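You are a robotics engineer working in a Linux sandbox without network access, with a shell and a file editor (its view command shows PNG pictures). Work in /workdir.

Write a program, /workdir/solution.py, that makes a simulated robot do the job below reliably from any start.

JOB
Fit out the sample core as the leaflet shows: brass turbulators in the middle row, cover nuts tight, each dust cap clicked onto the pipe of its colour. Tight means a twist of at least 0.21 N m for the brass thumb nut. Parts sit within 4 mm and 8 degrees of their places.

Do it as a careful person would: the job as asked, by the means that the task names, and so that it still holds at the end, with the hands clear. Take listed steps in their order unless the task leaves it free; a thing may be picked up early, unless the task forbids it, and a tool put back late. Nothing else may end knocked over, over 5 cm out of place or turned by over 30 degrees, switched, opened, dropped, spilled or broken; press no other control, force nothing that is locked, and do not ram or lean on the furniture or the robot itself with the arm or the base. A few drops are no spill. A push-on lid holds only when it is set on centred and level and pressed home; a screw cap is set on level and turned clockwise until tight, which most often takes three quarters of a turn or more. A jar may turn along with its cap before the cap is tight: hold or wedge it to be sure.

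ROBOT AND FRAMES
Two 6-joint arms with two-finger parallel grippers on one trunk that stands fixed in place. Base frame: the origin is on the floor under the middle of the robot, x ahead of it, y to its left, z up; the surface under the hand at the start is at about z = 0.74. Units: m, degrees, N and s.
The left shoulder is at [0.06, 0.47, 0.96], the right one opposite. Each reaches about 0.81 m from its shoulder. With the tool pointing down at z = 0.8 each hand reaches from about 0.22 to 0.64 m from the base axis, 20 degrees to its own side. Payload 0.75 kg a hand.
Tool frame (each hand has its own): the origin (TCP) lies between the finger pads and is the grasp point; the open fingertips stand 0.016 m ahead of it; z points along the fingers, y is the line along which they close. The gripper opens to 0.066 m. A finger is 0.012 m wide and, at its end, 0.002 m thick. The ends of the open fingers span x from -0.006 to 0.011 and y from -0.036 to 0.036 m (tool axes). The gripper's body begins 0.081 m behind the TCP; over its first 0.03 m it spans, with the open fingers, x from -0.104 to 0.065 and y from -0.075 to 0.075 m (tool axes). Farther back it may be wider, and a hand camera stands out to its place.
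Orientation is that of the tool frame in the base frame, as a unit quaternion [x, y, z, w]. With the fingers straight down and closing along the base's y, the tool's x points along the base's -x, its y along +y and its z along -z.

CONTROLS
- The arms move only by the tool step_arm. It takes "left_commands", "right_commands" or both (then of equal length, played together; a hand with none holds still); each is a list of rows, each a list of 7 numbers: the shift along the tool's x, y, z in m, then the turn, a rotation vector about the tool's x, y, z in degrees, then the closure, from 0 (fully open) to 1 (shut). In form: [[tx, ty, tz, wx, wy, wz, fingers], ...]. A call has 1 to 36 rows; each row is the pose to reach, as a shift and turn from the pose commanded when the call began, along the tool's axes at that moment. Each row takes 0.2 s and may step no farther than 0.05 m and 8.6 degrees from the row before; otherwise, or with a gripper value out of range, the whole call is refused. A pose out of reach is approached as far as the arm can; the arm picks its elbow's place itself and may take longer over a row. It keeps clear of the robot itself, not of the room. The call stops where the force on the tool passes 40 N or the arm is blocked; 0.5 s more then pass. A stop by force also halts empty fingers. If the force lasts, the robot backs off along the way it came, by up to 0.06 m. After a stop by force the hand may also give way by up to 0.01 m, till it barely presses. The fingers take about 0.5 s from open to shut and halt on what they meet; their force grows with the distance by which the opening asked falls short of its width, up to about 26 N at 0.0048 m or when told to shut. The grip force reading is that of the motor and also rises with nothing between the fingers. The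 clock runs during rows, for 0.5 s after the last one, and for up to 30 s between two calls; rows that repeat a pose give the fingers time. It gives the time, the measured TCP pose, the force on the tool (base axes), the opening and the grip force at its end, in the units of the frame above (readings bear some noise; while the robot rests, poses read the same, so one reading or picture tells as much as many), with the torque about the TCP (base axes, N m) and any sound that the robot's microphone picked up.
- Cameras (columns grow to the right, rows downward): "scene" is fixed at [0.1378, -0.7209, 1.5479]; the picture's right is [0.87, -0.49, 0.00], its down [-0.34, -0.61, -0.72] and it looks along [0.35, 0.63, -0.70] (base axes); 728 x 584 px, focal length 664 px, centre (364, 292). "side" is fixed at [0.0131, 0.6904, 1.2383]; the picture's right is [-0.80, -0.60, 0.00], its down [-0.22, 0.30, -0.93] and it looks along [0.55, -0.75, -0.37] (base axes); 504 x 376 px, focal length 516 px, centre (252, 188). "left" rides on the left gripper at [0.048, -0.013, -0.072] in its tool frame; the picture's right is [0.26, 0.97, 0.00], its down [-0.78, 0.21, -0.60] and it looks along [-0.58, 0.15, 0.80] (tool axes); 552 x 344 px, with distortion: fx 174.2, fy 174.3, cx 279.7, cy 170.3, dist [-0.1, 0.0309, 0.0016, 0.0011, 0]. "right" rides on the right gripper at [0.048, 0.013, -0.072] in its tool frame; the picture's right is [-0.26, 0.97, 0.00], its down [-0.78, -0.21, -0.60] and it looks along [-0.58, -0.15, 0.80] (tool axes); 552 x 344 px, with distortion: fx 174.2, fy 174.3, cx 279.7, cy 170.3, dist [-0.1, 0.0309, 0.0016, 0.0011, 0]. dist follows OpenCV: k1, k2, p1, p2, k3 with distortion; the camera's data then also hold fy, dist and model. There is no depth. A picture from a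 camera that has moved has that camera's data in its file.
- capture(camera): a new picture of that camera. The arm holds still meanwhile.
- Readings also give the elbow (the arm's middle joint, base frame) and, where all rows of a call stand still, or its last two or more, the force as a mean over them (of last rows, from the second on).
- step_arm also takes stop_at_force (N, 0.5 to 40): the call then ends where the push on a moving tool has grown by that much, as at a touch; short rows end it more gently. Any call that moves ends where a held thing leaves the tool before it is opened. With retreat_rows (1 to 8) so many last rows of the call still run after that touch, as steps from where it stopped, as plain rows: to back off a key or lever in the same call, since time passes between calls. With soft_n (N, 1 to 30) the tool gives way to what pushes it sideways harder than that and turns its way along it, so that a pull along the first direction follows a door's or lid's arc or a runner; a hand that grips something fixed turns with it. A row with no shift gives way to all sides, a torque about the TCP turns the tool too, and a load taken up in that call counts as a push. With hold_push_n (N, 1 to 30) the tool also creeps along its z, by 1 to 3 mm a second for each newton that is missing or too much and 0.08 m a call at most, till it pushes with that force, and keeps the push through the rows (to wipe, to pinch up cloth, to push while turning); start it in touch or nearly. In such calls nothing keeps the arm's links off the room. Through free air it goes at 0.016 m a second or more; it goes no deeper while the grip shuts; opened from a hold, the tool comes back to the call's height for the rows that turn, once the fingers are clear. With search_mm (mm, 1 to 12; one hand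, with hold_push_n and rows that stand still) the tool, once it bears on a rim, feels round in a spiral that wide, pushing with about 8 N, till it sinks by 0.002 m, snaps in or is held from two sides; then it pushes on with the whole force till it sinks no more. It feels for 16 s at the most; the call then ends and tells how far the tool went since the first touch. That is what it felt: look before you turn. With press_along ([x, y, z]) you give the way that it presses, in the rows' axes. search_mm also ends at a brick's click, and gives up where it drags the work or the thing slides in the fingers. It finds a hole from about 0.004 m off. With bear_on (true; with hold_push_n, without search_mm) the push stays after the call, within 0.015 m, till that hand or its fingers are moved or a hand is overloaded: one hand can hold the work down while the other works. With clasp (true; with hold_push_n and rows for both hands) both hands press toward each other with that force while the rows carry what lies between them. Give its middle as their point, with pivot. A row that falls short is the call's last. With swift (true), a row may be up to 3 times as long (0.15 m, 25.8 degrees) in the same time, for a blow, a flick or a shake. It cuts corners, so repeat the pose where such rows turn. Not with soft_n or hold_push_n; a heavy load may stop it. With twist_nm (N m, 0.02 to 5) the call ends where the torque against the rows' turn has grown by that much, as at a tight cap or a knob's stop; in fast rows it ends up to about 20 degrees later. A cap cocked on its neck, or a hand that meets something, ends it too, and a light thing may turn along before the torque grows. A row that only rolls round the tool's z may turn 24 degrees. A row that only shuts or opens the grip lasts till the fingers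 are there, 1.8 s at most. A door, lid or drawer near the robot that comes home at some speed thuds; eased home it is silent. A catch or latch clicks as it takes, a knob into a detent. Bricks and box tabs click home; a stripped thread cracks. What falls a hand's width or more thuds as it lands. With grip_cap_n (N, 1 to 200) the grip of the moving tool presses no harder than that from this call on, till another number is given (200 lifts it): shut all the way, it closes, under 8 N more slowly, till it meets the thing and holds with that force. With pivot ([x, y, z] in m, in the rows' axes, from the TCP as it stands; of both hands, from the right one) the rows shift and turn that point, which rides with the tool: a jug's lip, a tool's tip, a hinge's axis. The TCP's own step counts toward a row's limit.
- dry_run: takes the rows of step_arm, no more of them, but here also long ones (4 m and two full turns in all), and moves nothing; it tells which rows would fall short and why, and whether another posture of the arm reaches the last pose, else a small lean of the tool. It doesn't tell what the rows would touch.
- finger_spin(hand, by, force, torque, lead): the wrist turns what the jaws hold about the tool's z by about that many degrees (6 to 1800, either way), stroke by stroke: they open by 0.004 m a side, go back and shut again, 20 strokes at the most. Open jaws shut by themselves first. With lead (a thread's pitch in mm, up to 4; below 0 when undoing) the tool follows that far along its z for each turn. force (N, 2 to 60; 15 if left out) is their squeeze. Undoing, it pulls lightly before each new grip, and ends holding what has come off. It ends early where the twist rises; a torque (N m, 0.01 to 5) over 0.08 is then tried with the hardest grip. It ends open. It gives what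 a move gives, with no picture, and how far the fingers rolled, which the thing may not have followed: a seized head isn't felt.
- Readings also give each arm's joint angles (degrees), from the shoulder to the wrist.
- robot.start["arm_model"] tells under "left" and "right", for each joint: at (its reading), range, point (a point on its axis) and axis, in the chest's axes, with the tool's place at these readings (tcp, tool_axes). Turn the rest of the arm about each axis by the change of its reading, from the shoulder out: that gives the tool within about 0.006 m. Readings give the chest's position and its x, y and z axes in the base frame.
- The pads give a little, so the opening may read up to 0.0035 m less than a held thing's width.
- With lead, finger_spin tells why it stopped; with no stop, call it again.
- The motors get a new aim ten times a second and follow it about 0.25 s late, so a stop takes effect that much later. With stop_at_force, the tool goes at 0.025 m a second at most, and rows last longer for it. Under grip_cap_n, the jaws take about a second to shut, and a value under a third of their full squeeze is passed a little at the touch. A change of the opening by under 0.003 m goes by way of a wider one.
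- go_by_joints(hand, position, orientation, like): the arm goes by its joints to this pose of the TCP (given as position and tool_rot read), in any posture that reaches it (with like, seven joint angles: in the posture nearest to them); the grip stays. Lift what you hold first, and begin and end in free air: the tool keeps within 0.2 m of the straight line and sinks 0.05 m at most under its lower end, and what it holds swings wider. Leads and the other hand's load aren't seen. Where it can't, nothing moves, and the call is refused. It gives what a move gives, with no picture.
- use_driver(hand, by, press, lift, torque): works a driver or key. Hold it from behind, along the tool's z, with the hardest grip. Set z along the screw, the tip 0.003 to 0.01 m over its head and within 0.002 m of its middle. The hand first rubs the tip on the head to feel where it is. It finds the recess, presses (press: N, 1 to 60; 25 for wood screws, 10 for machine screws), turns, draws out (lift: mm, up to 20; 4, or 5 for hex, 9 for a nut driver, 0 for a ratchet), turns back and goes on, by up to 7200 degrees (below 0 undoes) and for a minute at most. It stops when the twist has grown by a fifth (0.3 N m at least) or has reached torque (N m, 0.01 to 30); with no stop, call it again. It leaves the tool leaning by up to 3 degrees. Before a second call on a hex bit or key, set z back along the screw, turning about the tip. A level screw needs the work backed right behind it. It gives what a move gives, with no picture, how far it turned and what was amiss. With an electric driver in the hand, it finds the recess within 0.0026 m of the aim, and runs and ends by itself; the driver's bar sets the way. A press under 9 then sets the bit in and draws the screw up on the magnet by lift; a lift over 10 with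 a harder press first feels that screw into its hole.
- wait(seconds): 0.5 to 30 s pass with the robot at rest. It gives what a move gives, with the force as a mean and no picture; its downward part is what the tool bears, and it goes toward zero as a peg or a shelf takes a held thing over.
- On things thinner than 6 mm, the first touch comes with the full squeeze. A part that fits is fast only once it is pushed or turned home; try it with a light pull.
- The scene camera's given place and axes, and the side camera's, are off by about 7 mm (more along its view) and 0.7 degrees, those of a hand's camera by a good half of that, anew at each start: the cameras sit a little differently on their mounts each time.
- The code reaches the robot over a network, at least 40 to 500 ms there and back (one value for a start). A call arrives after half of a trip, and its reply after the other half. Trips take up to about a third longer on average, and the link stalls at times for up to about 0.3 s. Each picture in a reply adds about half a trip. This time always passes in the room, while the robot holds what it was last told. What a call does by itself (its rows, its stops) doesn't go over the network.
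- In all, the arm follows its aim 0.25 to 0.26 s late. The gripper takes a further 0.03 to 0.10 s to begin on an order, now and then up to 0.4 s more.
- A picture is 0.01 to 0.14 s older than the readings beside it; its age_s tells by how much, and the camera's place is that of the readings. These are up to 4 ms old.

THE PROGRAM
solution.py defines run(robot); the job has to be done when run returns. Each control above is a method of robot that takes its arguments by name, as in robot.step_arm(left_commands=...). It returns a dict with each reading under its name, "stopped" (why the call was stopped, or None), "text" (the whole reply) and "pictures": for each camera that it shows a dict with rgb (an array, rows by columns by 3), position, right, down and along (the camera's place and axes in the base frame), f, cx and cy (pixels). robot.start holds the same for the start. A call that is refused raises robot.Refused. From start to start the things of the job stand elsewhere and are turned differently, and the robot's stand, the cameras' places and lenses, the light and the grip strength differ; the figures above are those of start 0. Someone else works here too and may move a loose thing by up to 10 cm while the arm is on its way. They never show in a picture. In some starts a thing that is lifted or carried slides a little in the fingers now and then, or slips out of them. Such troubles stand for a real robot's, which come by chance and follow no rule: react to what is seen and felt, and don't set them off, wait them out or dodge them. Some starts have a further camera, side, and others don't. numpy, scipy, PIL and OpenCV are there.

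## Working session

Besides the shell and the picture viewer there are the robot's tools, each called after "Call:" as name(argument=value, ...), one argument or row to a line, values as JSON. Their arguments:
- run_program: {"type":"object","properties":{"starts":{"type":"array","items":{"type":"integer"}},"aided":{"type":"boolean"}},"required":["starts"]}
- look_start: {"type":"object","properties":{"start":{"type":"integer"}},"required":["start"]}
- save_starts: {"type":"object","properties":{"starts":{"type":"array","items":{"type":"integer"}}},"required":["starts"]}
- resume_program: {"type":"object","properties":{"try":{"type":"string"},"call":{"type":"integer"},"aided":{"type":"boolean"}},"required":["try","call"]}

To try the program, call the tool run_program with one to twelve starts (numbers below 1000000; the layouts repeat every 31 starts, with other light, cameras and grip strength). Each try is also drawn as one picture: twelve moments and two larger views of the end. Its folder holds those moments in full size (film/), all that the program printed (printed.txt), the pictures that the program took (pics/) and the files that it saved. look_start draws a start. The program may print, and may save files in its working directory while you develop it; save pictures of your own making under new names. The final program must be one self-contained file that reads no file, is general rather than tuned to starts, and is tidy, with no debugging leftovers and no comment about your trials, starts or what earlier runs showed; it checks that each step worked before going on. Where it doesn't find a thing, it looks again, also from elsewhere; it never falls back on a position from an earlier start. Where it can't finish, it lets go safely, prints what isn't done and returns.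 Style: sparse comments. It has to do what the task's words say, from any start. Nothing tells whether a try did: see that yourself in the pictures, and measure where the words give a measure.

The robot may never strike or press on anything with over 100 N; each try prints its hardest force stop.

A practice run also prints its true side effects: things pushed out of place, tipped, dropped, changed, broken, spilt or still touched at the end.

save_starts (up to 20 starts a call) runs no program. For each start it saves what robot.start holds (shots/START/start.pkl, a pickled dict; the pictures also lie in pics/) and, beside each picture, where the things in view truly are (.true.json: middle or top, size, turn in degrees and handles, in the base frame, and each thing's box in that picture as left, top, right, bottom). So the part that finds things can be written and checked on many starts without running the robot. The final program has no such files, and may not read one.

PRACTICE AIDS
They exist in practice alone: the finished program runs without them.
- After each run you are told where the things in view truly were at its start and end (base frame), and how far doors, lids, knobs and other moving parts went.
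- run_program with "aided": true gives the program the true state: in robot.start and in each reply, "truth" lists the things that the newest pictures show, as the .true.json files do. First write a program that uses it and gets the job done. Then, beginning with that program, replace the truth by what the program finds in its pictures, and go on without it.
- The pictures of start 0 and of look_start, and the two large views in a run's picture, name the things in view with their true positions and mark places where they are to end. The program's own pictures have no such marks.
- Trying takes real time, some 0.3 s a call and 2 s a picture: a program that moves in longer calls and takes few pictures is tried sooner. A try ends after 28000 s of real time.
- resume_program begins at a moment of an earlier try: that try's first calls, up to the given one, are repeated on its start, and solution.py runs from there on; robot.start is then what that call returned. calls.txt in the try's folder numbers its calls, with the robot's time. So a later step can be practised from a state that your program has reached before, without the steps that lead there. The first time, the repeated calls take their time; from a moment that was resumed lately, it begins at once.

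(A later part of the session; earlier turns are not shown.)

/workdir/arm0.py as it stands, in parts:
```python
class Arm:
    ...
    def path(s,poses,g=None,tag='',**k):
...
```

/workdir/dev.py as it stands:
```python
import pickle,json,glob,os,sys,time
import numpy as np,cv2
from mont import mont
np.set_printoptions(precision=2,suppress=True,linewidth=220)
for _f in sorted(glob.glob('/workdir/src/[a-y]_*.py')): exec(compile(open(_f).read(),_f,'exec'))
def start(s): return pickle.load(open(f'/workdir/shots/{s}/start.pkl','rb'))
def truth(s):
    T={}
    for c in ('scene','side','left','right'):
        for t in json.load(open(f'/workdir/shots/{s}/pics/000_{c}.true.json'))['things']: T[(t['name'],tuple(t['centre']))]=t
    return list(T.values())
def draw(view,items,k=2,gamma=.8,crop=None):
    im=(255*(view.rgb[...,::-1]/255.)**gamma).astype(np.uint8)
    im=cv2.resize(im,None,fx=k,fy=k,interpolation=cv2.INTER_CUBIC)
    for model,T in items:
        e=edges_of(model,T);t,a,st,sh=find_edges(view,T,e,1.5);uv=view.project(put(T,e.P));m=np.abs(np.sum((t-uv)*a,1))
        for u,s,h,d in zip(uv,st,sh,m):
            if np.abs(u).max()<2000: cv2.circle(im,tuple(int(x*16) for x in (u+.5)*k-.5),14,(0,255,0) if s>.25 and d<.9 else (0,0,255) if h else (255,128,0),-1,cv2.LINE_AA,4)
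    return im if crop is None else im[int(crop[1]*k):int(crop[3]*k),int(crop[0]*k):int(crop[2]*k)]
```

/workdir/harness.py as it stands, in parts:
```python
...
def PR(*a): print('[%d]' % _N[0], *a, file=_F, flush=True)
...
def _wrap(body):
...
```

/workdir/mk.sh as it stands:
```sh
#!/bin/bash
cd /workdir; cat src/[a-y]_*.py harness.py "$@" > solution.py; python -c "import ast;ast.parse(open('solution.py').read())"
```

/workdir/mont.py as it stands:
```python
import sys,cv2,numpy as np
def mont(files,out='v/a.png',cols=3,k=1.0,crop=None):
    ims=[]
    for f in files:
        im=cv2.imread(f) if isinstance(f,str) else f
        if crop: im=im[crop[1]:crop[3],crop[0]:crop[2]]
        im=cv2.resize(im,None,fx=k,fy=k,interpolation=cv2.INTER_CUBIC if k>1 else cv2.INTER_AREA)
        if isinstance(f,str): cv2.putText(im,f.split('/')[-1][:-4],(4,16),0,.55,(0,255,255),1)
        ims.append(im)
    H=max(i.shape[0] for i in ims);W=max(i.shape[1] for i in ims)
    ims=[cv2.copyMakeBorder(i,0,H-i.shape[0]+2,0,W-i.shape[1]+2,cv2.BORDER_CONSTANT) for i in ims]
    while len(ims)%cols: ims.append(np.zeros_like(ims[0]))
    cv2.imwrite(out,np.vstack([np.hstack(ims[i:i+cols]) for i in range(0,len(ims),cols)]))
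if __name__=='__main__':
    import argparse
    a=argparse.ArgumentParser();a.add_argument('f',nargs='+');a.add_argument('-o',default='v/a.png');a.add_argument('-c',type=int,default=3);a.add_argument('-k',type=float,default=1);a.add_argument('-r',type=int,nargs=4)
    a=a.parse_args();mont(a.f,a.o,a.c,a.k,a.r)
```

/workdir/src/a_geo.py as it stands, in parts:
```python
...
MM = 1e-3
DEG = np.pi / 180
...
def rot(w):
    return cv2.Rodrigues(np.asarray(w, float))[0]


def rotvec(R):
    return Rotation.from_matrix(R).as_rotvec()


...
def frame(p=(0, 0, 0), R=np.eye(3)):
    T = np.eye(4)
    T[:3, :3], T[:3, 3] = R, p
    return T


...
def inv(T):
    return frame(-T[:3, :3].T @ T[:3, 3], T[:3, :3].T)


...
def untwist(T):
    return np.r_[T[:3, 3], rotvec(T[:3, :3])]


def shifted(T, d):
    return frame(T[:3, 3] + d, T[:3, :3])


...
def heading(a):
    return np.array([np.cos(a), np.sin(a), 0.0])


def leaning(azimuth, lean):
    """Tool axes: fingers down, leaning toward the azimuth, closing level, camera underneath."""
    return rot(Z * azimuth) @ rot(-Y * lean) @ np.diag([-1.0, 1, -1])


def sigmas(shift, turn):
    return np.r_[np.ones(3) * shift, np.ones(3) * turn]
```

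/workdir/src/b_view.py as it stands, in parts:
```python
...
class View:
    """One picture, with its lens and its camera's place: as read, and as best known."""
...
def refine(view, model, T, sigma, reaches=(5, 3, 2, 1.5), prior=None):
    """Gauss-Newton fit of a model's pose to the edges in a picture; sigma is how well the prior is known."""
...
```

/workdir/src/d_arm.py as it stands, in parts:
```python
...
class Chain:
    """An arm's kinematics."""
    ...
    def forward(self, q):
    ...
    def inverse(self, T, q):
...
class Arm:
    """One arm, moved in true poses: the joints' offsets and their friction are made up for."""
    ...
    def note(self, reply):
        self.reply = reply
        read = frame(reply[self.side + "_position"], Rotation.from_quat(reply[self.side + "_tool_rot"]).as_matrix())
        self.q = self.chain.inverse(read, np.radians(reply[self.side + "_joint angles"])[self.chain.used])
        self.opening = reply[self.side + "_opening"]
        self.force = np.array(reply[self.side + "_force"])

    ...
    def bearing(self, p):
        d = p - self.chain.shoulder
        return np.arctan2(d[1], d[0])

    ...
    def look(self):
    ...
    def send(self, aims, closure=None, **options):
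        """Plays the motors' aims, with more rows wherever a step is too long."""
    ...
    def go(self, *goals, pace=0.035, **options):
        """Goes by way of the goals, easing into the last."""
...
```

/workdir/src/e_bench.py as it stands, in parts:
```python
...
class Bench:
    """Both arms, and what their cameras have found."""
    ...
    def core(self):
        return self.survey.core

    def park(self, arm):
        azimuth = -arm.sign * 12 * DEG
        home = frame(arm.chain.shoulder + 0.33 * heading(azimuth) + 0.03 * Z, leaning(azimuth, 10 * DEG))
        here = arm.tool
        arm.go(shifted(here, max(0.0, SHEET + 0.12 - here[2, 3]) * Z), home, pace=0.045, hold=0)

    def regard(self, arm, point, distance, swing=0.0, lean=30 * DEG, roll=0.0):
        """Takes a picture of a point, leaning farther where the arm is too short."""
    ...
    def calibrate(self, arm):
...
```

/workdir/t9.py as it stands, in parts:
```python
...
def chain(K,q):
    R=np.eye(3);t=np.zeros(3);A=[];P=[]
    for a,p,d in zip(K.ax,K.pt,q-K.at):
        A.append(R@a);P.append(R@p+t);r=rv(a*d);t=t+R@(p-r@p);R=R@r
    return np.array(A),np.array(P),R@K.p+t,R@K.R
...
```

View /workdir/v/a.png

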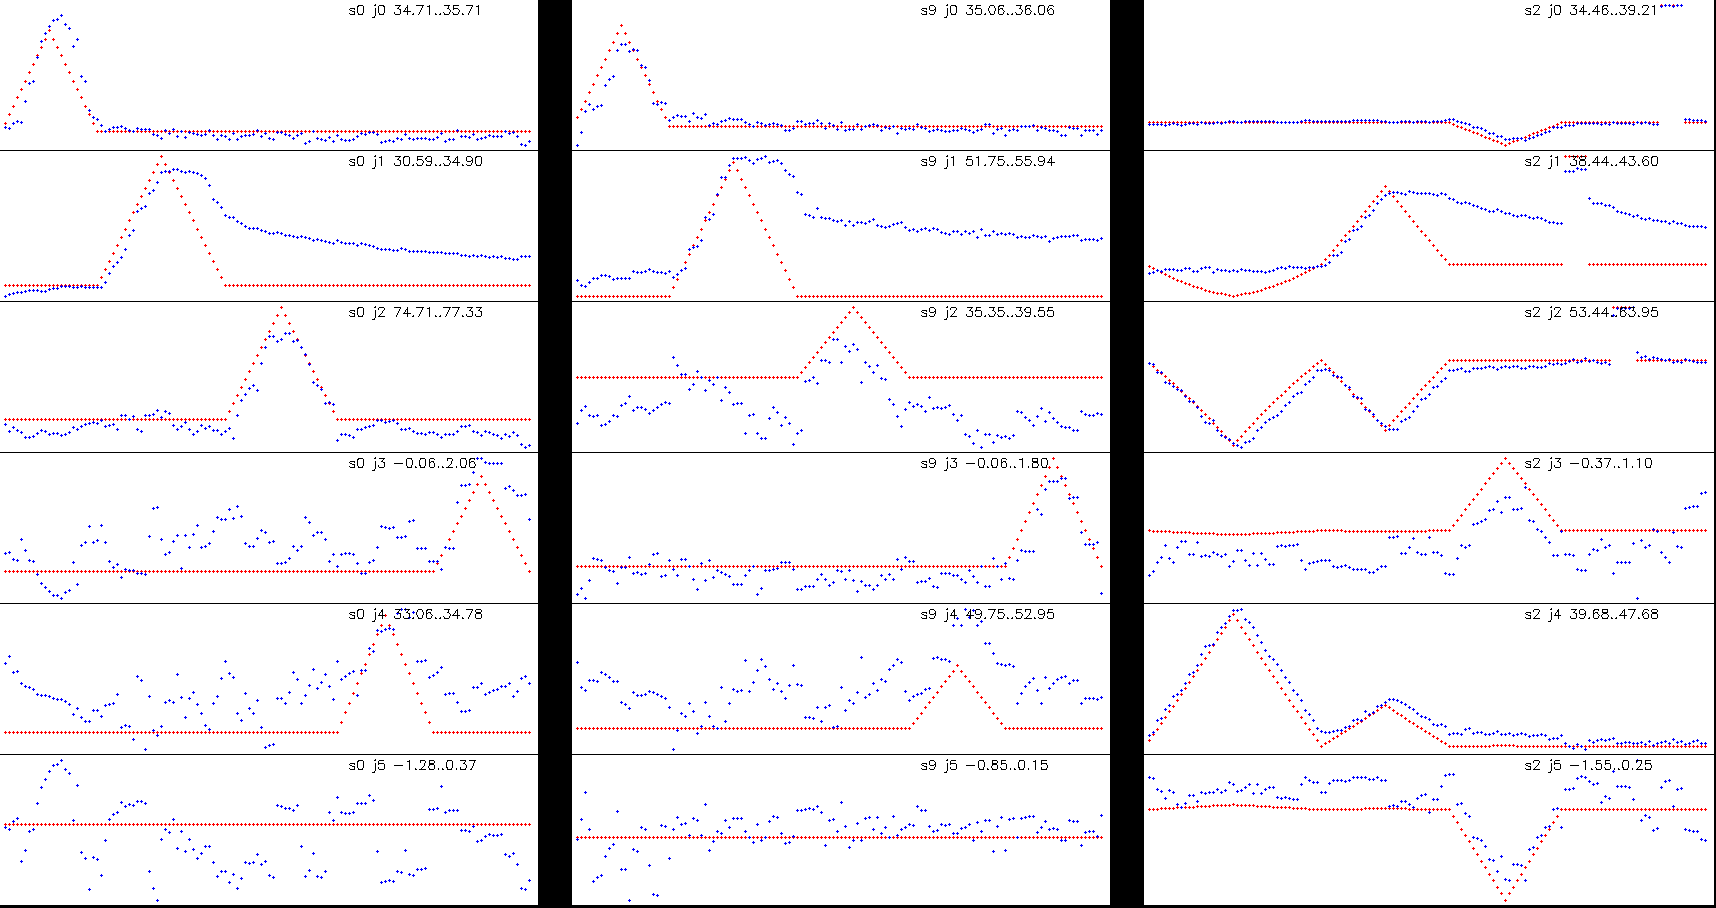

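```bash
cd /workdir; cat > t13.py <<'E'
from dev import *
class Rb: pass
for s,h in((2,'left'),(13,'right'),(9,'left')):
    r=Rb();r.start=start(s);a=Arm(r,h);Lg=pickle.load(open(f'runs/005_start{s}/log.pkl','rb'));E=[];P=[];C=[];lag=[]
    for i,m in enumerate(Lg[:-24]):
        if m[0]=='move' and m[1]==h:
            qj=np.radians(m[6][h+'_joint angles'])[a.chain.used];a.note(m[6]);E.append((a.q-qj)/DEG)
            T=a.chain.forward(qj)[0];P.append(np.r_[(np.array(m[6][h+'_position'])-T[:3,3])*1e3,rotvec(Rotation.from_quat(m[6][h+'_tool_rot']).as_matrix()@T[:3,:3].T)/DEG]);lag.append(np.r_[m[4]-qj,qj]/DEG)
            if Lg[i+1][0]=='pic' and Lg[i+1][1]==h: C.append(untwist(inv(T)@View(Lg[i+1][2]['pictures'][h]).read)/sigmas(MM,DEG))
    print(s,h,'ik-joint',np.mean(E,0),np.std(E,0),'\n pose-fk(joints)',np.mean(P,0),np.std(P,0),'\n cam in fk(joints)',np.mean(C,0),np.std(C,0))
print(np.array(lag)[2:24]);print({k:v.tolist() for k,v in start(2)['pictures']['left'].items() if k in('position','right','down')})
E
python t13.py
```

```text
2 left ik-joint [ 0.   -0.01 -0.01 -0.01  0.01  0.  ] [0.04 0.05 0.08 0.1  0.08 0.11] 
 pose-fk(joints) [-0.02 -0.02  0.1  -0.   -0.   -0.01] [0.29 0.26 0.35 0.05 0.06 0.07] 
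 cam in fk(joints) [ 48.94 -12.53 -72.49 -31.04 -23.98  72.39] [0.72 0.51 0.45 0.15 0.14 0.1 ]
13 right ik-joint [ 0.01 -0.02  0.03 -0.02 -0.02 -0.  ] [0.04 0.04 0.07 0.08 0.08 0.08] 
 pose-fk(joints) [-0.09 -0.03  0.02 -0.01 -0.01  0.01] [0.26 0.26 0.3  0.06 0.05 0.06] 
 cam in fk(joints) [ 48.24  12.9  -73.01 -25.66 -33.32 100.74] [0.55 0.32 0.43 0.12 0.17 0.11]
9 left ik-joint [-0.    0.02 -0.01  0.02  0.   -0.02] [0.04 0.05 0.08 0.09 0.09 0.09] 
 pose-fk(joints) [ 0.03 -0.01 -0.08 -0.    0.01 -0.  ] [0.24 0.27 0.36 0.06 0.06 0.06] 
 cam in fk(joints) [ 49.26 -12.14 -71.67 -31.23 -24.01  72.39] [0.47 0.58 0.35 0.07 0.08 0.07]
[[ 0.17  0.23  0.55  0.63 -0.43 -0.25 48.4  44.2  58.1  -0.4  43.9   0.5 ]
 [ 0.04  0.41  0.2   0.63 -0.03 -0.05 48.6  44.2  58.6   0.8  44.1   1.5 ]
 [ 0.08  0.17  0.48  0.43 -0.03  0.05 48.8  45.1  59.4   0.4  44.7   2.  ]
 [ 0.04 -1.35  0.31  0.13 -0.53 -0.01 48.6  45.3  59.3  -0.5  44.6   1.9 ]
 [ 0.02 -2.57 -0.03  0.17 -0.93 -0.11 48.5  45.2  59.1  -0.7  43.8   1.4 ]
 [-0.16 -2.45  0.02  0.37 -0.59 -0.71 48.2  44.9  58.9  -2.1  43.3   1.4 ]
 [-0.23 -2.48  0.05  0.47 -0.89 -0.37 48.2  44.6  58.6  -2.5  43.3   0.9 ]
 [-0.19 -2.05 -0.09  0.57 -0.49 -0.17 48.1  44.   58.6  -2.   42.3   0.1 ]
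 [-0.11 -1.39 -0.37  0.17 -0.39 -0.17 47.9  44.   57.8  -1.3  41.9  -1.1 ]
 [-0.09 -0.07  0.36  0.27 -0.49 -0.07 47.4  44.   56.8  -0.8  43.2  -1.8 ]
 [-0.01  0.29 -0.08  0.77 -0.29 -0.41 47.8  44.3  56.7  -1.   44.2  -1.3 ]
 [ 0.13  0.55  0.1   0.37  0.01 -0.21 47.9  44.7  57.6   0.   44.2  -1.2 ]
 [ 0.05  0.08  0.34  0.77 -0.63 -0.01 48.1  45.5  57.9   0.8  45.   -0.2 ]
 [ 0.09  0.31  0.38  0.27 -0.33 -0.01 48.3  45.6  58.4   0.7  45.    0.1 ]
 [ 0.13 -0.35  0.52  0.47 -0.73 -0.11 48.5  45.6  58.8   0.2  44.2   0.5 ]
 [ 0.15 -1.67  0.59  0.71 -0.63 -0.31 48.6  45.6  59.   -0.2  43.5   1.3 ]
 [ 0.21 -1.85  0.86  0.01 -0.83 -0.31 48.6  45.6  59.   -0.7  43.4   0.1 ]
 [ 0.09 -1.93 -0.02  0.41 -0.69 -0.27 48.6  45.5  58.8  -2.3  43.1  -0.1 ]
 [-0.05 -2.26 -0.26  0.35 -0.79 -0.37 48.5  45.5  58.5  -2.4  42.   -0.3 ]
 [-0.03 -2.68  0.5   0.21 -0.69  0.17 48.   44.6  57.2  -2.1  43.1  -1.  ]
 [-0.27 -2.51 -0.18  0.47 -0.09 -0.09 48.   44.1  56.8  -2.2  43.7  -0.9 ]
 [-0.11 -1.75  0.1   0.27  0.11 -0.09 47.6  44.   57.6  -1.7  44.7  -1.5 ]]
{'position': [0.3523, 0.2695, 1.1286], 'right': [-0.2549, 0.9669, 0.0076], 'down': [0.782, 0.2015, 0.5899]}
```

```bash
cd /workdir; cat > t12.py <<'E'
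from dev import *
ims=[]
for s in (0,9,2):
    ch,D=pickle.load(open(f'runs/007_start{s}/steps.pkl','rb'));c=Chain.__new__(Chain);c.__dict__=ch;E=[]
    for d in D:
        a=d[1].copy();a[1]=d[2][1];A=c.forward(a)[0];Q=c.forward(d[2])[0];Rz=rot(Z*35*DEG)
        E.append(np.r_[Rz@(Q[:3,3]-A[:3,3])*1e3,rotvec(A[:3,:3].T@Q[:3,:3])/DEG,Rz@d[3]])
    E=np.array(E);W,H=len(D)*4+10,110;rows=[]
    for j,nm in enumerate('rad tan z rx ry rz Frad Ftan Fz'.split()):
        im=np.full((H,W,3),255,np.uint8);lo=E[:,j].min();hi=E[:,j].max()
        cv2.polylines(im,[np.array([(5+4*i,int(H-5-(y-lo)/(hi-lo)*(H-10))) for i,y in enumerate(E[:,j])])],False,(255,0,0))
        cv2.putText(im,'s%d %s %.2f..%.2f'%(s,nm,lo,hi),(W-190,14),0,.45,(0,0,255));rows.append(cv2.copyMakeBorder(im,0,1,0,0,0))
    ims.append(np.vstack(rows))
mont(ims)
E
python t12.py
```

```text
(no output)
```

View /workdir/v/a.png

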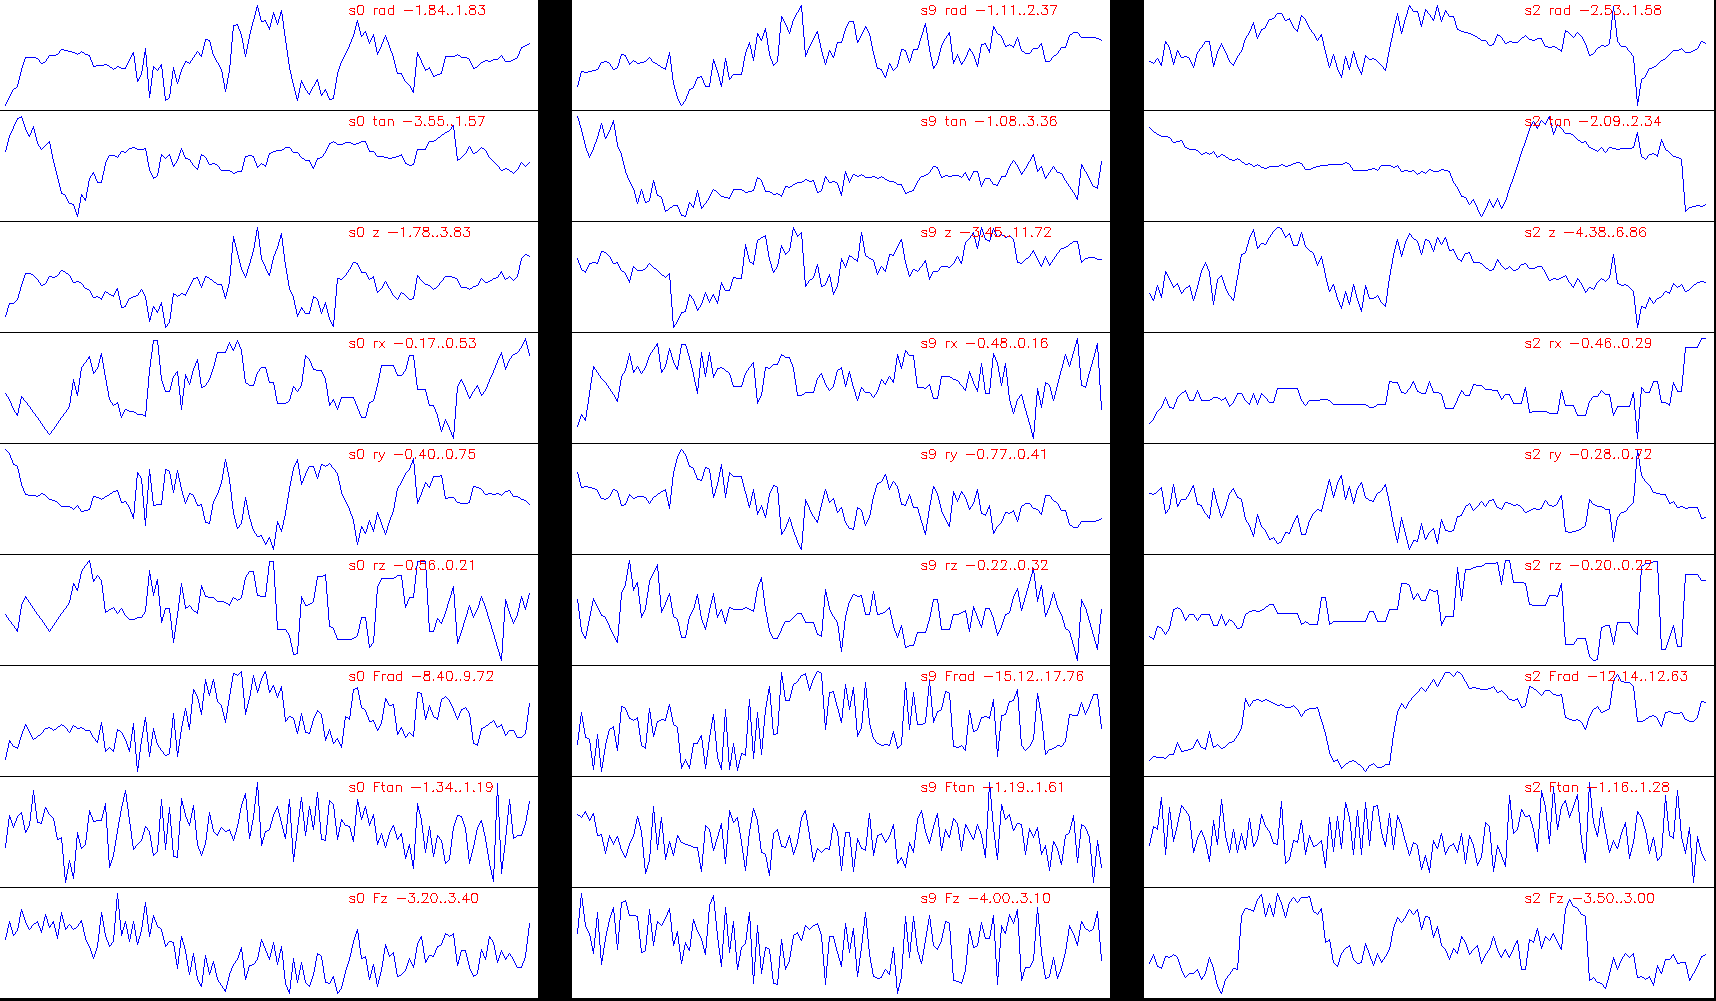

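```bash
cd /workdir; cat > x2.py <<'E'
def body(robot):
    B=Bench(robot);L,R=B.arms;D=[]
    B.park(R)
    p=L.chain.shoulder+.68*heading(-35*DEG);p[2]=.95
    L.go(frame(p,leaning(-35*DEG,40*DEG)),hold=4);PR(L.q/DEG)
    def step(tag,rows):
        r=robot.step_arm(left_commands=[[float(x) for x in w]+[0.] for w in rows]);D.append((tag,{k:v for k,v in r.items() if k.startswith('left_')}))
        PR(tag,r['left_joint angles'],r['left_position'],r['left_tool_rot'],r['left_force'],r['left_moment'])
    for i in range(4):step('still',[[0]*6])
    for d in(.00005,.0002,.0006,.0015):
        for i in range(8):step('y%.2f'%(d*1e3),[[0,d*(-1)**i,0,0,0,0]])
    for d in(.0002,.0015):
        for i in range(8):step('yh%.2f'%(d*1e3),[[0,d*(-1)**i,0,0,0,0]]*4)
    for i in range(8):step('back',[[0,.003,0,0,0,0],[0]*6,[0]*6])
    for i in range(8):step('tiny',[[0,.0002*k*(-1)**i,0,0,0,0] for k in range(1,13)])
    for i in range(8):step('rot',[[0,0,0,0,0,.03*(-1)**i]])
    for i in range(10):step('creep',[[0,.0004,0,0,0,0]])
    for i in range(8):step('loop',[[.01,.02,-.03,0,0,0],[.01,.02,-.03,0,0,0],[.005,.01,-.015,0,0,0],[0]*6,[0]*6,[0]*6])
    _pk.dump((L.chain.__dict__,D),open('steps.pkl','wb'))
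run=_wrap(body)
E
./mk.sh x2.py
```

```text
(no output)
```

Call:
run_program(
  starts=[0],
  aided=true,
)

```text
start 0: the program ran to its end; ended at 127 s after 96 calls; force stops 0; side effects: none; picture: runs/008_start0/film.png
truly, at the start (base frame, m): steel turbulator middle [0.429, 0.25, 0.786], turned -86.0 degrees; steel turbulator middle [0.447, 0.172, 0.786], turned -77.0 degrees; steel turbulator middle [0.473, 0.261, 0.786], turned -68.0 degrees; steel turbulator middle [0.483, 0.222, 0.786], turned -86.0 degrees; steel turbulator middle [0.527, 0.232, 0.786], turned -77.0 degrees; steel turbulator middle [0.537, 0.194, 0.786], turned -68.0 degrees; steel turbulator middle [0.563, 0.282, 0.786], turned -86.0 degrees; steel turbulator middle [0.572, 0.243, 0.786], turned -77.0 degrees; brass turbulator middle [0.438, 0.211, 0.786], turned -68.0 degrees; brass turbulator middle [0.492, 0.183, 0.786], turned -86.0 degrees; brass turbulator middle [0.518, 0.271, 0.786], turned -77.0 degrees; header gasket middle [0.502, -0.328, 0.757], turned -75.0 degrees; header cover middle [0.675, -0.349, 0.765], turned -96.0 degrees; brass thumb nut middle [0.377, -0.04, 0.747], turned -120.0 degrees; brass thumb nut middle [0.282, -0.318, 0.747], turned -72.0 degrees; red dust cap middle [0.322, -0.043, 0.748], turned -20.0 degrees
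truly, at the end (base frame, m): steel turbulator middle [0.429, 0.25, 0.786], turned -86.0 degrees; steel turbulator middle [0.447, 0.172, 0.786], turned -77.0 degrees; steel turbulator middle [0.473, 0.261, 0.786], turned -68.0 degrees; steel turbulator middle [0.483, 0.222, 0.786], turned -86.0 degrees; steel turbulator middle [0.527, 0.232, 0.786], turned -77.0 degrees; steel turbulator middle [0.537, 0.194, 0.786], turned -68.0 degrees; steel turbulator middle [0.563, 0.282, 0.786], turned -86.0 degrees; steel turbulator middle [0.572, 0.243, 0.786], turned -77.0 degrees; brass turbulator middle [0.438, 0.211, 0.786], turned -68.0 degrees; brass turbulator middle [0.492, 0.183, 0.786], turned -86.0 degrees; brass turbulator middle [0.518, 0.271, 0.786], turned -77.0 degrees; header gasket middle [0.502, -0.328, 0.757], turned -75.0 degrees; header cover middle [0.675, -0.349, 0.765], turned -96.0 degrees; brass thumb nut middle [0.377, -0.04, 0.747], turned -120.0 degrees; brass thumb nut middle [0.282, -0.318, 0.747], turned -72.0 degrees; red dust cap middle [0.322, -0.043, 0.748], turned -20.0 degrees
```

```bash
cd /workdir; grep -v " mv " runs/008_start0/log.txt | tr -d ',' | sed 's/ 0.0 / /; s/^\[[0-9]*\] //' | cut -d']' -f1,2,4
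```

```text
[34.84 45.34 49.41  0.63 45.05 -0.32]
still [34.9 45.3 49.4 0.6 45.0 -0.3] [0.62 0.0785 0.9513] [-8.4 5.3 0.1
still [34.8 45.4 49.4 0.6 44.9 -0.3] [0.6203 0.0783 0.9515] [-4.4 1.5 0.6
still [34.8 45.4 49.3 0.6 44.9 -0.3] [0.6205 0.0782 0.9516] [-4.5 2.6 0.5
still [34.8 45.4 49.3 0.6 44.9 -0.3] [0.6206 0.0783 0.9515] [-3.1 1.2 0.2
y0.05 [34.8 45.4 49.3 0.6 44.9 -0.3] [0.6207 0.0783 0.9514] [-3.1 2.9 0.7
y0.05 [34.8 45.4 49.3 0.6 44.9 -0.3] [0.6207 0.0783 0.9513] [-2.4 1.4 0.8
y0.05 [34.8 45.5 49.4 0.6 44.8 -0.3] [0.6205 0.0783 0.9505] [2.2 -2.3 2.0
y0.05 [34.8 45.4 49.6 0.6 44.7 -0.3] [0.6202 0.0788 0.9494] [-3.1 1.7 -1.4
y0.05 [34.8 45.5 49.6 0.6 44.7 -0.3] [0.6203 0.0788 0.9493] [-3.1 2.0 -0.5
y0.05 [34.8 45.5 49.6 0.6 44.7 -0.3] [0.6202 0.0788 0.9489] [3.5 -2.7 1.8
y0.05 [34.8 45.5 49.8 0.6 44.6 -0.3] [0.6203 0.0788 0.9477] [4.0 -2.8 0.7
y0.05 [34.8 45.5 49.8 0.6 44.6 -0.3] [0.6202 0.0789 0.9475] [3.6 -2.8 0.9
y0.20 [34.8 45.5 49.8 0.6 44.6 -0.3] [0.6202 0.0789 0.9473] [3.4 -1.8 1.7
y0.20 [34.8 45.5 49.9 0.6 44.6 -0.3] [0.62 0.0791 0.9469] [3.7 -1.6 1.4
y0.20 [34.8 45.5 49.9 0.6 44.6 -0.3] [0.62 0.0791 0.9467] [0.9 -0.7 0.6
y0.20 [34.8 45.5 49.9 0.6 44.6 -0.3] [0.62 0.0792 0.9466] [0.3 -0.2 0.1
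y0.20 [34.8 45.5 49.9 0.6 44.6 -0.3] [0.62 0.0792 0.9466] [-0.7 -0.5 1.3
y0.20 [34.8 45.5 49.9 0.6 44.6 -0.3] [0.62 0.0792 0.9465] [0.8 0.3 0.5
y0.20 [34.8 45.5 49.9 0.6 44.6 -0.3] [0.62 0.0792 0.9464] [0.2 -1.0 0.9
y0.20 [34.8 45.5 49.9 0.6 44.6 -0.3] [0.62 0.079 0.9466] [0.4 -0.8 0.7
y0.60 [34.8 45.5 49.9 0.6 44.6 -0.3] [0.62 0.079 0.9466] [-1.1 0.5 -0.1
y0.60 [34.8 45.5 49.9 0.6 44.6 -0.3] [0.62 0.079 0.9466] [-1.2 -0.2 -0.5
y0.60 [34.8 45.5 49.9 0.6 44.6 -0.4] [0.62 0.079 0.9466] [0.5 -0.1 0.9
y0.60 [34.8 45.5 49.9 0.6 44.6 -0.4] [0.62 0.0791 0.9465] [-0.1 -0.1 -0.4
y0.60 [34.8 45.5 49.9 0.6 44.5 -0.4] [0.6201 0.0791 0.9465] [0.1 -1.2 0.0
y0.60 [34.8 45.5 49.9 0.6 44.5 -0.4] [0.6201 0.0792 0.9464] [-0.3 0.8 0.4
y0.60 [34.8 45.5 49.9 0.6 44.5 -0.4] [0.6201 0.0792 0.9464] [-0.9 0.6 0.0
y0.60 [34.8 45.5 49.9 0.6 44.5 -0.4] [0.6201 0.0792 0.9463] [0.2 0.0 -0.1
y1.50 [34.8 45.5 50.2 0.6 44.4 -0.4] [0.6195 0.0796 0.9443] [6.0 -3.9 1.9
y1.50 [34.8 45.5 50.2 0.6 44.4 -0.4] [0.6195 0.0796 0.9442] [0.4 0.2 -0.1
y1.50 [34.8 45.5 50.3 0.6 44.4 -0.4] [0.6195 0.0797 0.9442] [0.8 -0.8 0.5
y1.50 [34.8 45.5 50.3 0.6 44.4 -0.4] [0.6195 0.0797 0.9442] [2.3 -2.8 0.3
y1.50 [34.8 45.5 50.3 0.7 44.4 -0.5] [0.6195 0.0798 0.9442] [-5.3 4.5 -1.6
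y1.50 [34.8 45.5 50.2 0.7 44.4 -0.5] [0.6196 0.0798 0.9444] [-6.7 4.5 -1.5
y1.50 [34.7 45.5 50.2 0.7 44.4 -0.5] [0.6197 0.0797 0.9446] [-5.7 4.0 -1.2
y1.50 [34.7 45.5 50.2 0.7 44.4 -0.5] [0.6198 0.0797 0.9447] [2.6 -0.3 0.4
yh0.20 [34.8 45.5 50.2 0.7 44.4 -0.4] [0.6198 0.0796 0.9446] [2.1 -1.0 0.5
yh0.20 [34.8 45.5 50.2 0.7 44.4 -0.4] [0.6197 0.0796 0.9444] [1.6 -1.0 0.4
yh0.20 [34.8 45.5 50.2 0.7 44.4 -0.5] [0.6197 0.0796 0.9444] [0.6 -0.3 -0.1
yh0.20 [34.8 45.5 50.2 0.7 44.4 -0.5] [0.6197 0.0797 0.9444] [0.9 -1.5 -0.2
yh0.20 [34.8 45.5 50.2 0.7 44.4 -0.5] [0.6197 0.0797 0.9444] [0.1 0.1 0.2
yh0.20 [34.8 45.5 50.2 0.7 44.4 -0.5] [0.6197 0.0797 0.9444] [1.2 0.1 0.3
yh0.20 [34.7 45.5 50.2 0.7 44.4 -0.5] [0.6197 0.0798 0.9444] [-0.5 -0.7 0.1
yh0.20 [34.7 45.5 50.2 0.7 44.4 -0.5] [0.6198 0.0798 0.9444] [-0.6 0.3 0.1
yh1.50 [34.7 45.5 50.2 0.7 44.4 -0.5] [0.6199 0.0798 0.9448] [-6.9 3.9 -1.2
yh1.50 [34.7 45.5 50.0 0.7 44.6 -0.5] [0.6202 0.0797 0.9456] [0.9 -0.7 0.7
yh1.50 [34.7 45.5 50.0 0.7 44.5 -0.5] [0.6202 0.0797 0.9456] [0.5 0.4 0.0
yh1.50 [34.7 45.5 50.0 0.7 44.5 -0.5] [0.6202 0.0797 0.9455] [0.5 0.6 -0.7
yh1.50 [34.7 45.5 50.0 0.7 44.5 -0.5] [0.6202 0.0797 0.9455] [1.0 -0.5 0.1
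yh1.50 [34.7 45.5 50.0 0.7 44.5 -0.5] [0.6201 0.0796 0.9454] [2.3 -0.6 0.9
yh1.50 [34.7 45.6 50.0 0.7 44.5 -0.5] [0.6202 0.0796 0.9452] [3.1 -1.5 1.9
yh1.50 [34.7 45.5 50.1 0.7 44.5 -0.5] [0.6202 0.0796 0.9451] [-0.3 0.3 0.8
back [34.7 45.5 50.1 0.7 44.5 -0.5] [0.6201 0.0796 0.9452] [-2.5 2.4 -0.6
back [34.7 45.6 50.0 0.7 44.5 -0.5] [0.6203 0.0797 0.9452] [-0.1 0.5 0.0
back [34.7 45.5 50.0 0.7 44.5 -0.6] [0.6204 0.0799 0.9453] [-3.2 2.1 -0.9
back [34.7 45.6 50.0 0.7 44.5 -0.5] [0.6204 0.0798 0.9453] [-1.4 0.6 -0.4
back [34.7 45.6 50.0 0.7 44.5 -0.5] [0.6204 0.0798 0.9453] [-0.7 0.6 -0.6
back [34.7 45.6 50.2 0.7 44.5 -0.5] [0.6198 0.0799 0.944] [4.0 -3.3 1.8
back [34.7 45.6 50.2 0.7 44.4 -0.5] [0.6197 0.0799 0.944] [2.3 -1.0 0.5
back [34.7 45.6 50.2 0.7 44.4 -0.5] [0.6197 0.0799 0.9439] [2.3 -1.2 1.8
tiny [34.7 45.5 50.1 0.7 44.5 -0.6] [0.6201 0.0801 0.9446] [-4.0 2.6 -0.7
tiny [34.7 45.6 50.1 0.7 44.5 -0.5] [0.6203 0.0801 0.9449] [-6.8 4.8 -1.8
tiny [34.7 45.6 50.0 0.7 44.5 -0.5] [0.6204 0.0801 0.945] [0.6 -0.4 -0.3
tiny [34.7 45.6 50.3 0.7 44.4 -0.5] [0.6201 0.0805 0.9432] [2.9 -2.0 0.0
tiny [34.7 45.6 50.3 0.7 44.4 -0.6] [0.62 0.0805 0.9433] [1.4 -2.1 -0.2
tiny [34.7 45.6 50.1 0.7 44.5 -0.6] [0.6202 0.0802 0.9446] [1.7 -0.5 -0.1
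tiny [34.7 45.6 50.0 0.7 44.5 -0.6] [0.6205 0.0801 0.9451] [0.3 -1.8 -0.4
tiny [34.7 45.6 50.0 0.7 44.5 -0.5] [0.6206 0.0802 0.9449] [0.1 1.2 -0.4
rot [34.7 45.6 50.0 0.6 44.5 -0.5] [0.6206 0.0801 0.9449] [-0.2 0.4 0.3
rot [34.7 45.6 50.0 0.6 44.5 -0.5] [0.6205 0.08 0.9449] [-0.6 0.3 -0.2
rot [34.7 45.6 50.0 0.6 44.5 -0.5] [0.6205 0.08 0.9449] [-0.1 -0.5 0.7
rot [34.7 45.6 50.0 0.6 44.5 -0.5] [0.6205 0.0799 0.9449] [-0.1 0.8 -0.5
rot [34.7 45.6 50.0 0.6 44.5 -0.5] [0.6205 0.0799 0.9449] [-0.1 -0.5 0.3
rot [34.7 45.6 50.0 0.6 44.5 -0.5] [0.6204 0.0799 0.9448] [0.6 -0.5 0.4
rot [34.7 45.6 50.0 0.6 44.5 -0.5] [0.6204 0.0799 0.9448] [0.2 0.3 0.3
rot [34.7 45.6 50.0 0.6 44.5 -0.5] [0.6204 0.0798 0.9448] [-3.0 1.2 -0.2
creep [34.7 45.6 50.0 0.6 44.5 -0.5] [0.6204 0.0798 0.9449] [-1.4 1.9 -0.8
creep [34.7 45.6 50.0 0.6 44.5 -0.5] [0.6204 0.0798 0.945] [-0.7 0.9 -0.6
creep [34.7 45.6 50.0 0.6 44.5 -0.5] [0.6204 0.0798 0.945] [0.2 0.3 0.4
creep [34.7 45.6 50.0 0.7 44.5 -0.5] [0.6204 0.0797 0.945] [1.1 -0.6 0.5
creep [34.7 45.6 50.0 0.7 44.5 -0.5] [0.6204 0.0798 0.9449] [0.6 -0.9 -0.1
creep [34.7 45.6 50.0 0.7 44.5 -0.5] [0.6204 0.0799 0.9448] [1.0 -0.7 0.7
creep [34.6 45.6 50.0 0.8 44.5 -0.7] [0.6209 0.0805 0.9448] [2.0 -0.8 1.2
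creep [34.6 45.6 50.1 0.8 44.5 -0.7] [0.6209 0.0808 0.945] [-5.0 2.1 -1.4
creep [34.5 45.6 50.0 0.9 44.5 -0.9] [0.6214 0.0813 0.9451] [2.4 -2.2 0.9
creep [34.5 45.6 50.0 0.9 44.5 -0.9] [0.6214 0.0814 0.945] [0.8 -2.3 1.4
loop [34.2 44.8 50.1 1.1 44.5 -1.2] [0.6229 0.0838 0.9531] [-8.5 6.6 -2.1
loop [34.1 44.8 50.4 1.2 44.3 -1.4] [0.6235 0.0849 0.9525] [-8.8 6.6 -0.6
loop [34.2 44.6 50.6 1.1 44.2 -1.3] [0.6226 0.0849 0.9529] [-9.1 6.3 -1.0
loop [34.1 44.2 51.4 1.2 43.8 -1.5] [0.622 0.0863 0.9528] [-9.8 6.9 -1.9
loop [34.0 44.6 50.4 1.2 44.4 -1.5] [0.6233 0.0856 0.9537] [-9.5 7.1 -0.4
loop [34.3 44.9 50.3 1.0 44.2 -1.1] [0.6229 0.0831 0.9513] [-8.8 7.2 -1.2
loop [34.3 44.9 50.2 1.0 44.3 -1.2] [0.6225 0.0833 0.9523] [-9.0 5.9 -2.1
loop [34.4 44.7 50.6 1.0 44.2 -1.0] [0.6216 0.0831 0.9527] [-8.5 5.9 -2.2
```

```bash
cd /workdir; grep -v " mv " runs/008_start0/log.txt | tr -d ',' | sed 's/^\[[0-9]*\] //' | cut -d']' -f3 | uniq -c | head -30;  grep -v " mv " runs/008_start0/log.txt | tail -12 | cut -c1-200; python - <<'E'
import pickle,numpy as np
np.set_printoptions(precision=2,suppress=True,linewidth=200)
ch,D=pickle.load(open('/workdir/runs/007_start0/steps.pkl','rb'))
for d in D[:24:2]+D[84:108:2]: print(np.degrees(d[1]),np.degrees(d[2]),d[4])
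E
```

```text
      1 
      1  [0.281 0.896 -0.107 0.327
      3  [0.281 0.895 -0.107 0.328
      3  [0.281 0.896 -0.107 0.328
      3  [0.281 0.896 -0.106 0.328
      1  [0.281 0.896 -0.106 0.327
     16  [0.281 0.896 -0.106 0.326
      1  [0.282 0.896 -0.106 0.325
      3  [0.282 0.897 -0.106 0.324
      1  [0.282 0.897 -0.105 0.324
     13  [0.282 0.897 -0.106 0.325
     12  [0.282 0.896 -0.106 0.325
      3  [0.282 0.897 -0.105 0.324
      2  [0.282 0.897 -0.106 0.324
      1  [0.282 0.897 -0.106 0.325
      2  [0.282 0.897 -0.105 0.324
      1  [0.282 0.897 -0.106 0.324
      1  [0.282 0.896 -0.106 0.325
      2  [0.281 0.897 -0.106 0.325
     17  [0.282 0.897 -0.106 0.325
      3  [0.282 0.895 -0.107 0.33
      1  [0.282 0.894 -0.107 0.331
      4  [0.282 0.895 -0.107 0.33
[85] creep [34.6, 45.6, 0.0, 50.0, 0.8, 44.5, -0.7] [0.6209, 0.0805, 0.9448] [0.282, 0.897, -0.106, 0.325] [2.0, -0.8, 1.2] [0.09, 0.03, 0.0]
[86] creep [34.6, 45.6, 0.0, 50.1, 0.8, 44.5, -0.7] [0.6209, 0.0808, 0.945] [0.282, 0.897, -0.106, 0.325] [-5.0, 2.1, -1.4] [-0.04, -0.04, 0.0]
[87] creep [34.5, 45.6, 0.0, 50.0, 0.9, 44.5, -0.9] [0.6214, 0.0813, 0.9451] [0.282, 0.897, -0.106, 0.325] [2.4, -2.2, 0.9] [0.07, 0.07, 0.0]
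[88] creep [34.5, 45.6, 0.0, 50.0, 0.9, 44.5, -0.9] [0.6214, 0.0814, 0.945] [0.282, 0.897, -0.106, 0.325] [0.8, -2.3, 1.4] [0.05, 0.01, 0.03]
[89] loop [34.2, 44.8, 0.0, 50.1, 1.1, 44.5, -1.2] [0.6229, 0.0838, 0.9531] [0.282, 0.895, -0.107, 0.33] [-8.5, 6.6, -2.1] [-0.1, -0.09, 0.02]
[90] loop [34.1, 44.8, 0.0, 50.4, 1.2, 44.3, -1.4] [0.6235, 0.0849, 0.9525] [0.282, 0.895, -0.107, 0.33] [-8.8, 6.6, -0.6] [-0.07, -0.09, -0.02]
[91] loop [34.2, 44.6, 0.0, 50.6, 1.1, 44.2, -1.3] [0.6226, 0.0849, 0.9529] [0.282, 0.895, -0.107, 0.33] [-9.1, 6.3, -1.0] [-0.13, -0.1, -0.01]
[92] loop [34.1, 44.2, 0.0, 51.4, 1.2, 43.8, -1.5] [0.622, 0.0863, 0.9528] [0.282, 0.894, -0.107, 0.331] [-9.8, 6.9, -1.9] [-0.11, -0.09, 0.02]
[93] loop [34.0, 44.6, 0.0, 50.4, 1.2, 44.4, -1.5] [0.6233, 0.0856, 0.9537] [0.282, 0.895, -0.107, 0.33] [-9.5, 7.1, -0.4] [-0.11, -0.1, -0.03]
[94] loop [34.3, 44.9, 0.0, 50.3, 1.0, 44.2, -1.1] [0.6229, 0.0831, 0.9513] [0.282, 0.895, -0.107, 0.33] [-8.8, 7.2, -1.2] [-0.13, -0.06, -0.01]
[95] loop [34.3, 44.9, 0.0, 50.2, 1.0, 44.3, -1.2] [0.6225, 0.0833, 0.9523] [0.282, 0.895, -0.107, 0.33] [-9.0, 5.9, -2.1] [-0.11, -0.08, 0.01]
[96] loop [34.4, 44.7, 0.0, 50.6, 1.0, 44.2, -1.0] [0.6216, 0.0831, 0.9527] [0.282, 0.895, -0.107, 0.33] [-8.5, 5.9, -2.2] [-0.09, -0.11, 0.0]
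[34.86 30.9  75.23  0.34 33.26 -0.39] [34.83 30.59 75.13  0.62 34.12 -0.42] [ 0.06  0.09 -0.01]
[34.98 30.9  75.23  0.34 33.26 -0.39] [34.86 30.66 75.07  0.53 34.   -0.35] [0.02 0.11 0.  ]
[35.1  30.9  75.23  0.34 33.26 -0.39] [34.87 30.71 74.98  0.82 33.86 -0.82] [ 0.08  0.12 -0.02]
[35.22 30.9  75.23  0.34 33.26 -0.39] [35.14 30.74 74.9   0.51 33.82 -0.47] [ 0.03  0.09 -0.01]
[35.34 30.9  75.23  0.34 33.26 -0.39] [35.33 30.76 74.97  0.29 33.73 -0.14] [ 0.04  0.12 -0.02]
[35.46 30.9  75.23  0.34 33.26 -0.39] [35.5  30.74 75.    0.1  33.71  0.14] [0.05 0.15 0.01]
[35.46 30.9  75.23  0.34 33.26 -0.39] [35.6  30.81 74.97 -0.01 33.68  0.31] [0.09 0.16 0.03]
[35.34 30.9  75.23  0.34 33.26 -0.39] [35.63 30.87 74.92 -0.06 33.66  0.37] [0.12 0.08 0.02]
[35.22 30.9  75.23  0.34 33.26 -0.39] [35.54 30.87 74.98  0.05 33.61  0.21] [ 0.06  0.   -0.01]
[35.1  30.9  75.23  0.34 33.26 -0.39] [35.46 30.86 75.03  0.14 33.56  0.08] [0.03 0.05 0.  ]
[34.98 30.9  75.23  0.34 33.26 -0.39] [35.16 30.86 75.14  0.78 33.4  -0.78] [ 0.04 -0.02  0.  ]
[34.86 30.9  75.23  0.34 33.26 -0.39] [34.91 30.85 75.17  0.79 33.53 -0.77] [-0.06 -0.14 -0.04]
[34.8  30.9  75.23  0.34 33.38 -0.39] [34.75 32.23 74.95  0.6  33.91 -0.25] [-0.06 -0.12  0.02]
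[34.8  30.9  75.23  0.34 33.62 -0.39] [34.74 32.19 74.92  0.61 33.98 -0.26] [-0.06 -0.03 -0.01]
[34.8  30.9  75.23  0.34 33.86 -0.39] [34.77 32.14 75.04  0.46 33.71 -0.14] [0.07 0.13 0.02]
[34.8  30.9  75.23  0.34 34.1  -0.39] [34.78 32.17 75.08  0.31 34.03 -0.14] [-0.09 -0.14  0.01]
[34.8  30.9  75.23  0.34 34.34 -0.39] [34.79 32.1  75.11  0.51 34.26 -0.1 ] [-0.07 -0.15 -0.03]
[34.8  30.9  75.23  0.34 34.58 -0.39] [34.72 32.03 75.21  1.02 34.51 -1.07] [-0.05 -0.09 -0.04]
[34.8  30.9  75.23  0.34 34.58 -0.39] [34.74 32.01 75.2   1.   34.54 -1.04] [ 0.03  0.01 -0.05]
[34.8  30.9  75.23  0.34 34.34 -0.39] [34.75 32.   75.16  0.85 34.72 -0.94] [-0.05 -0.08  0.01]
[34.8  30.9  75.23  0.34 34.1  -0.39] [34.78 32.01 75.04  0.88 34.77 -0.69] [ 0.02 -0.04  0.  ]
[34.8  30.9  75.23  0.34 33.86 -0.39] [34.74 31.96 75.    1.11 34.74 -0.99] [ 0.   -0.03 -0.02]
[34.8  30.9  75.23  0.34 33.62 -0.39] [34.75 31.95 74.96  0.69 34.14 -0.91] [ 0.03  0.15 -0.07]
[34.8  30.9  75.23  0.34 33.38 -0.39] [34.75 31.93 74.99  0.5  33.94 -0.22] [0.1  0.16 0.02]
```

```bash
cd /workdir; cat > x2.py <<'E'
def body(robot):
    B=Bench(robot);L,R=B.arms;D=[]
    B.park(R);B.calibrate(L)
    B.regard(L,B.core[:3,3],.17,0,40*DEG);L.send([L.aim]*10)
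    T0=None
    def step(tag,aims):
        nonlocal T0
        L.send(aims);Tr=L.tool;Ta=L.chain.forward(L.aim+L.offset)[0];v=L.look();Tc=L.tool
        f=refine(v,core_model,inv(v.pose)@B.core,sigmas(.02,.2),(2.5,1.5,1.5));Tv=B.core@inv(f.T)@inv(L.mount)
        L.note(robot.wait(seconds=.5));Tw=L.tool
        if T0 is None:T0=(Ta,Tc)
        Rz=rot(-Z*L.bearing(B.core[:3,3]))
        d=lambda A,B:np.r_[Rz@(A[:3,3]-B[:3,3])*1e3,Rz@rotvec(A[:3,:3]@B[:3,:3].T)/DEG]
        PR('S',tag,' '.join('|'+' '.join('%5.2f'%x for x in w) for w in(d(Ta,T0[0])[[1,5]],d(Tc,T0[1]),d(Tv,Tc),d(Tr,Tc),d(Tw,Tc))))
    for i in range(2):step('still',[L.aim])
    for sg in(1,-1):
        for i in range(10):step('waist',[L.aim+sg*.07*DEG*np.eye(6)[0]])
    t=heading(L.bearing(B.core[:3,3])+np.pi/2)
    for i in range(10):step('tang ',[L.chain.inverse(shifted(L.chain.forward(L.aim)[0],-.0005*t),L.aim)])
    for i in range(6):
        far=L.chain.inverse(shifted(L.chain.forward(L.aim)[0],.02*t),L.aim);step('loop ',[far,far,(far+L.aim)/2,L.aim,L.aim,L.aim])
run=_wrap(body)
E
./mk.sh x2.py; python - <<'E'
import sys;sys.path.insert(0,'/workdir')
from dev import *
for h in('left','right'):
    M=np.array([untwist(inv(frame(st[h+'_position'],Rotation.from_quat(st[h+'_tool_rot']).as_matrix()))@View(st['pictures'][h]).read)/sigmas(MM,DEG) for st in map(start,range(31))]);print(M.mean(0),M.std(0))
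E
```

```text
[ 48.01 -12.5  -72.01 -31.14 -23.96  72.43] [0.71 0.73 0.29 0.09 0.08 0.06]
[ 48.39  12.78 -73.   -25.66 -33.38 100.78] [0.34 0.22 0.26 0.08 0.09 0.06]
```

Call:
run_program(
  starts=[0],
  aided=true,
)

```text
start 0: the program ran to its end; ended at 130 s after 136 calls; force stops 0; side effects: none; picture: runs/009_start0/film.png
truly, at the start (base frame, m): steel turbulator middle [0.429, 0.25, 0.786], turned -86.0 degrees; steel turbulator middle [0.447, 0.172, 0.786], turned -77.0 degrees; steel turbulator middle [0.473, 0.261, 0.786], turned -68.0 degrees; steel turbulator middle [0.483, 0.222, 0.786], turned -86.0 degrees; steel turbulator middle [0.527, 0.232, 0.786], turned -77.0 degrees; steel turbulator middle [0.537, 0.194, 0.786], turned -68.0 degrees; steel turbulator middle [0.563, 0.282, 0.786], turned -86.0 degrees; steel turbulator middle [0.572, 0.243, 0.786], turned -77.0 degrees; brass turbulator middle [0.438, 0.211, 0.786], turned -68.0 degrees; brass turbulator middle [0.492, 0.183, 0.786], turned -86.0 degrees; brass turbulator middle [0.518, 0.271, 0.786], turned -77.0 degrees; header gasket middle [0.502, -0.328, 0.757], turned -75.0 degrees; header cover middle [0.675, -0.349, 0.765], turned -96.0 degrees; brass thumb nut middle [0.377, -0.04, 0.747], turned -120.0 degrees; brass thumb nut middle [0.282, -0.318, 0.747], turned -72.0 degrees; red dust cap middle [0.322, -0.043, 0.748], turned -20.0 degrees
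truly, at the end (base frame, m): steel turbulator middle [0.429, 0.25, 0.786], turned -86.0 degrees; steel turbulator middle [0.447, 0.172, 0.786], turned -77.0 degrees; steel turbulator middle [0.473, 0.261, 0.786], turned -68.0 degrees; steel turbulator middle [0.483, 0.222, 0.786], turned -86.0 degrees; steel turbulator middle [0.527, 0.232, 0.786], turned -77.0 degrees; steel turbulator middle [0.537, 0.194, 0.786], turned -68.0 degrees; steel turbulator middle [0.563, 0.282, 0.786], turned -86.0 degrees; steel turbulator middle [0.572, 0.243, 0.786], turned -77.0 degrees; brass turbulator middle [0.438, 0.211, 0.786], turned -68.0 degrees; brass turbulator middle [0.492, 0.183, 0.786], turned -86.0 degrees; brass turbulator middle [0.518, 0.271, 0.786], turned -77.0 degrees; header gasket middle [0.502, -0.328, 0.757], turned -75.0 degrees; header cover middle [0.675, -0.349, 0.765], turned -96.0 degrees; brass thumb nut middle [0.377, -0.04, 0.747], turned -120.0 degrees; brass thumb nut middle [0.282, -0.318, 0.747], turned -72.0 degrees; red dust cap middle [0.322, -0.043, 0.748], turned -20.0 degrees
```

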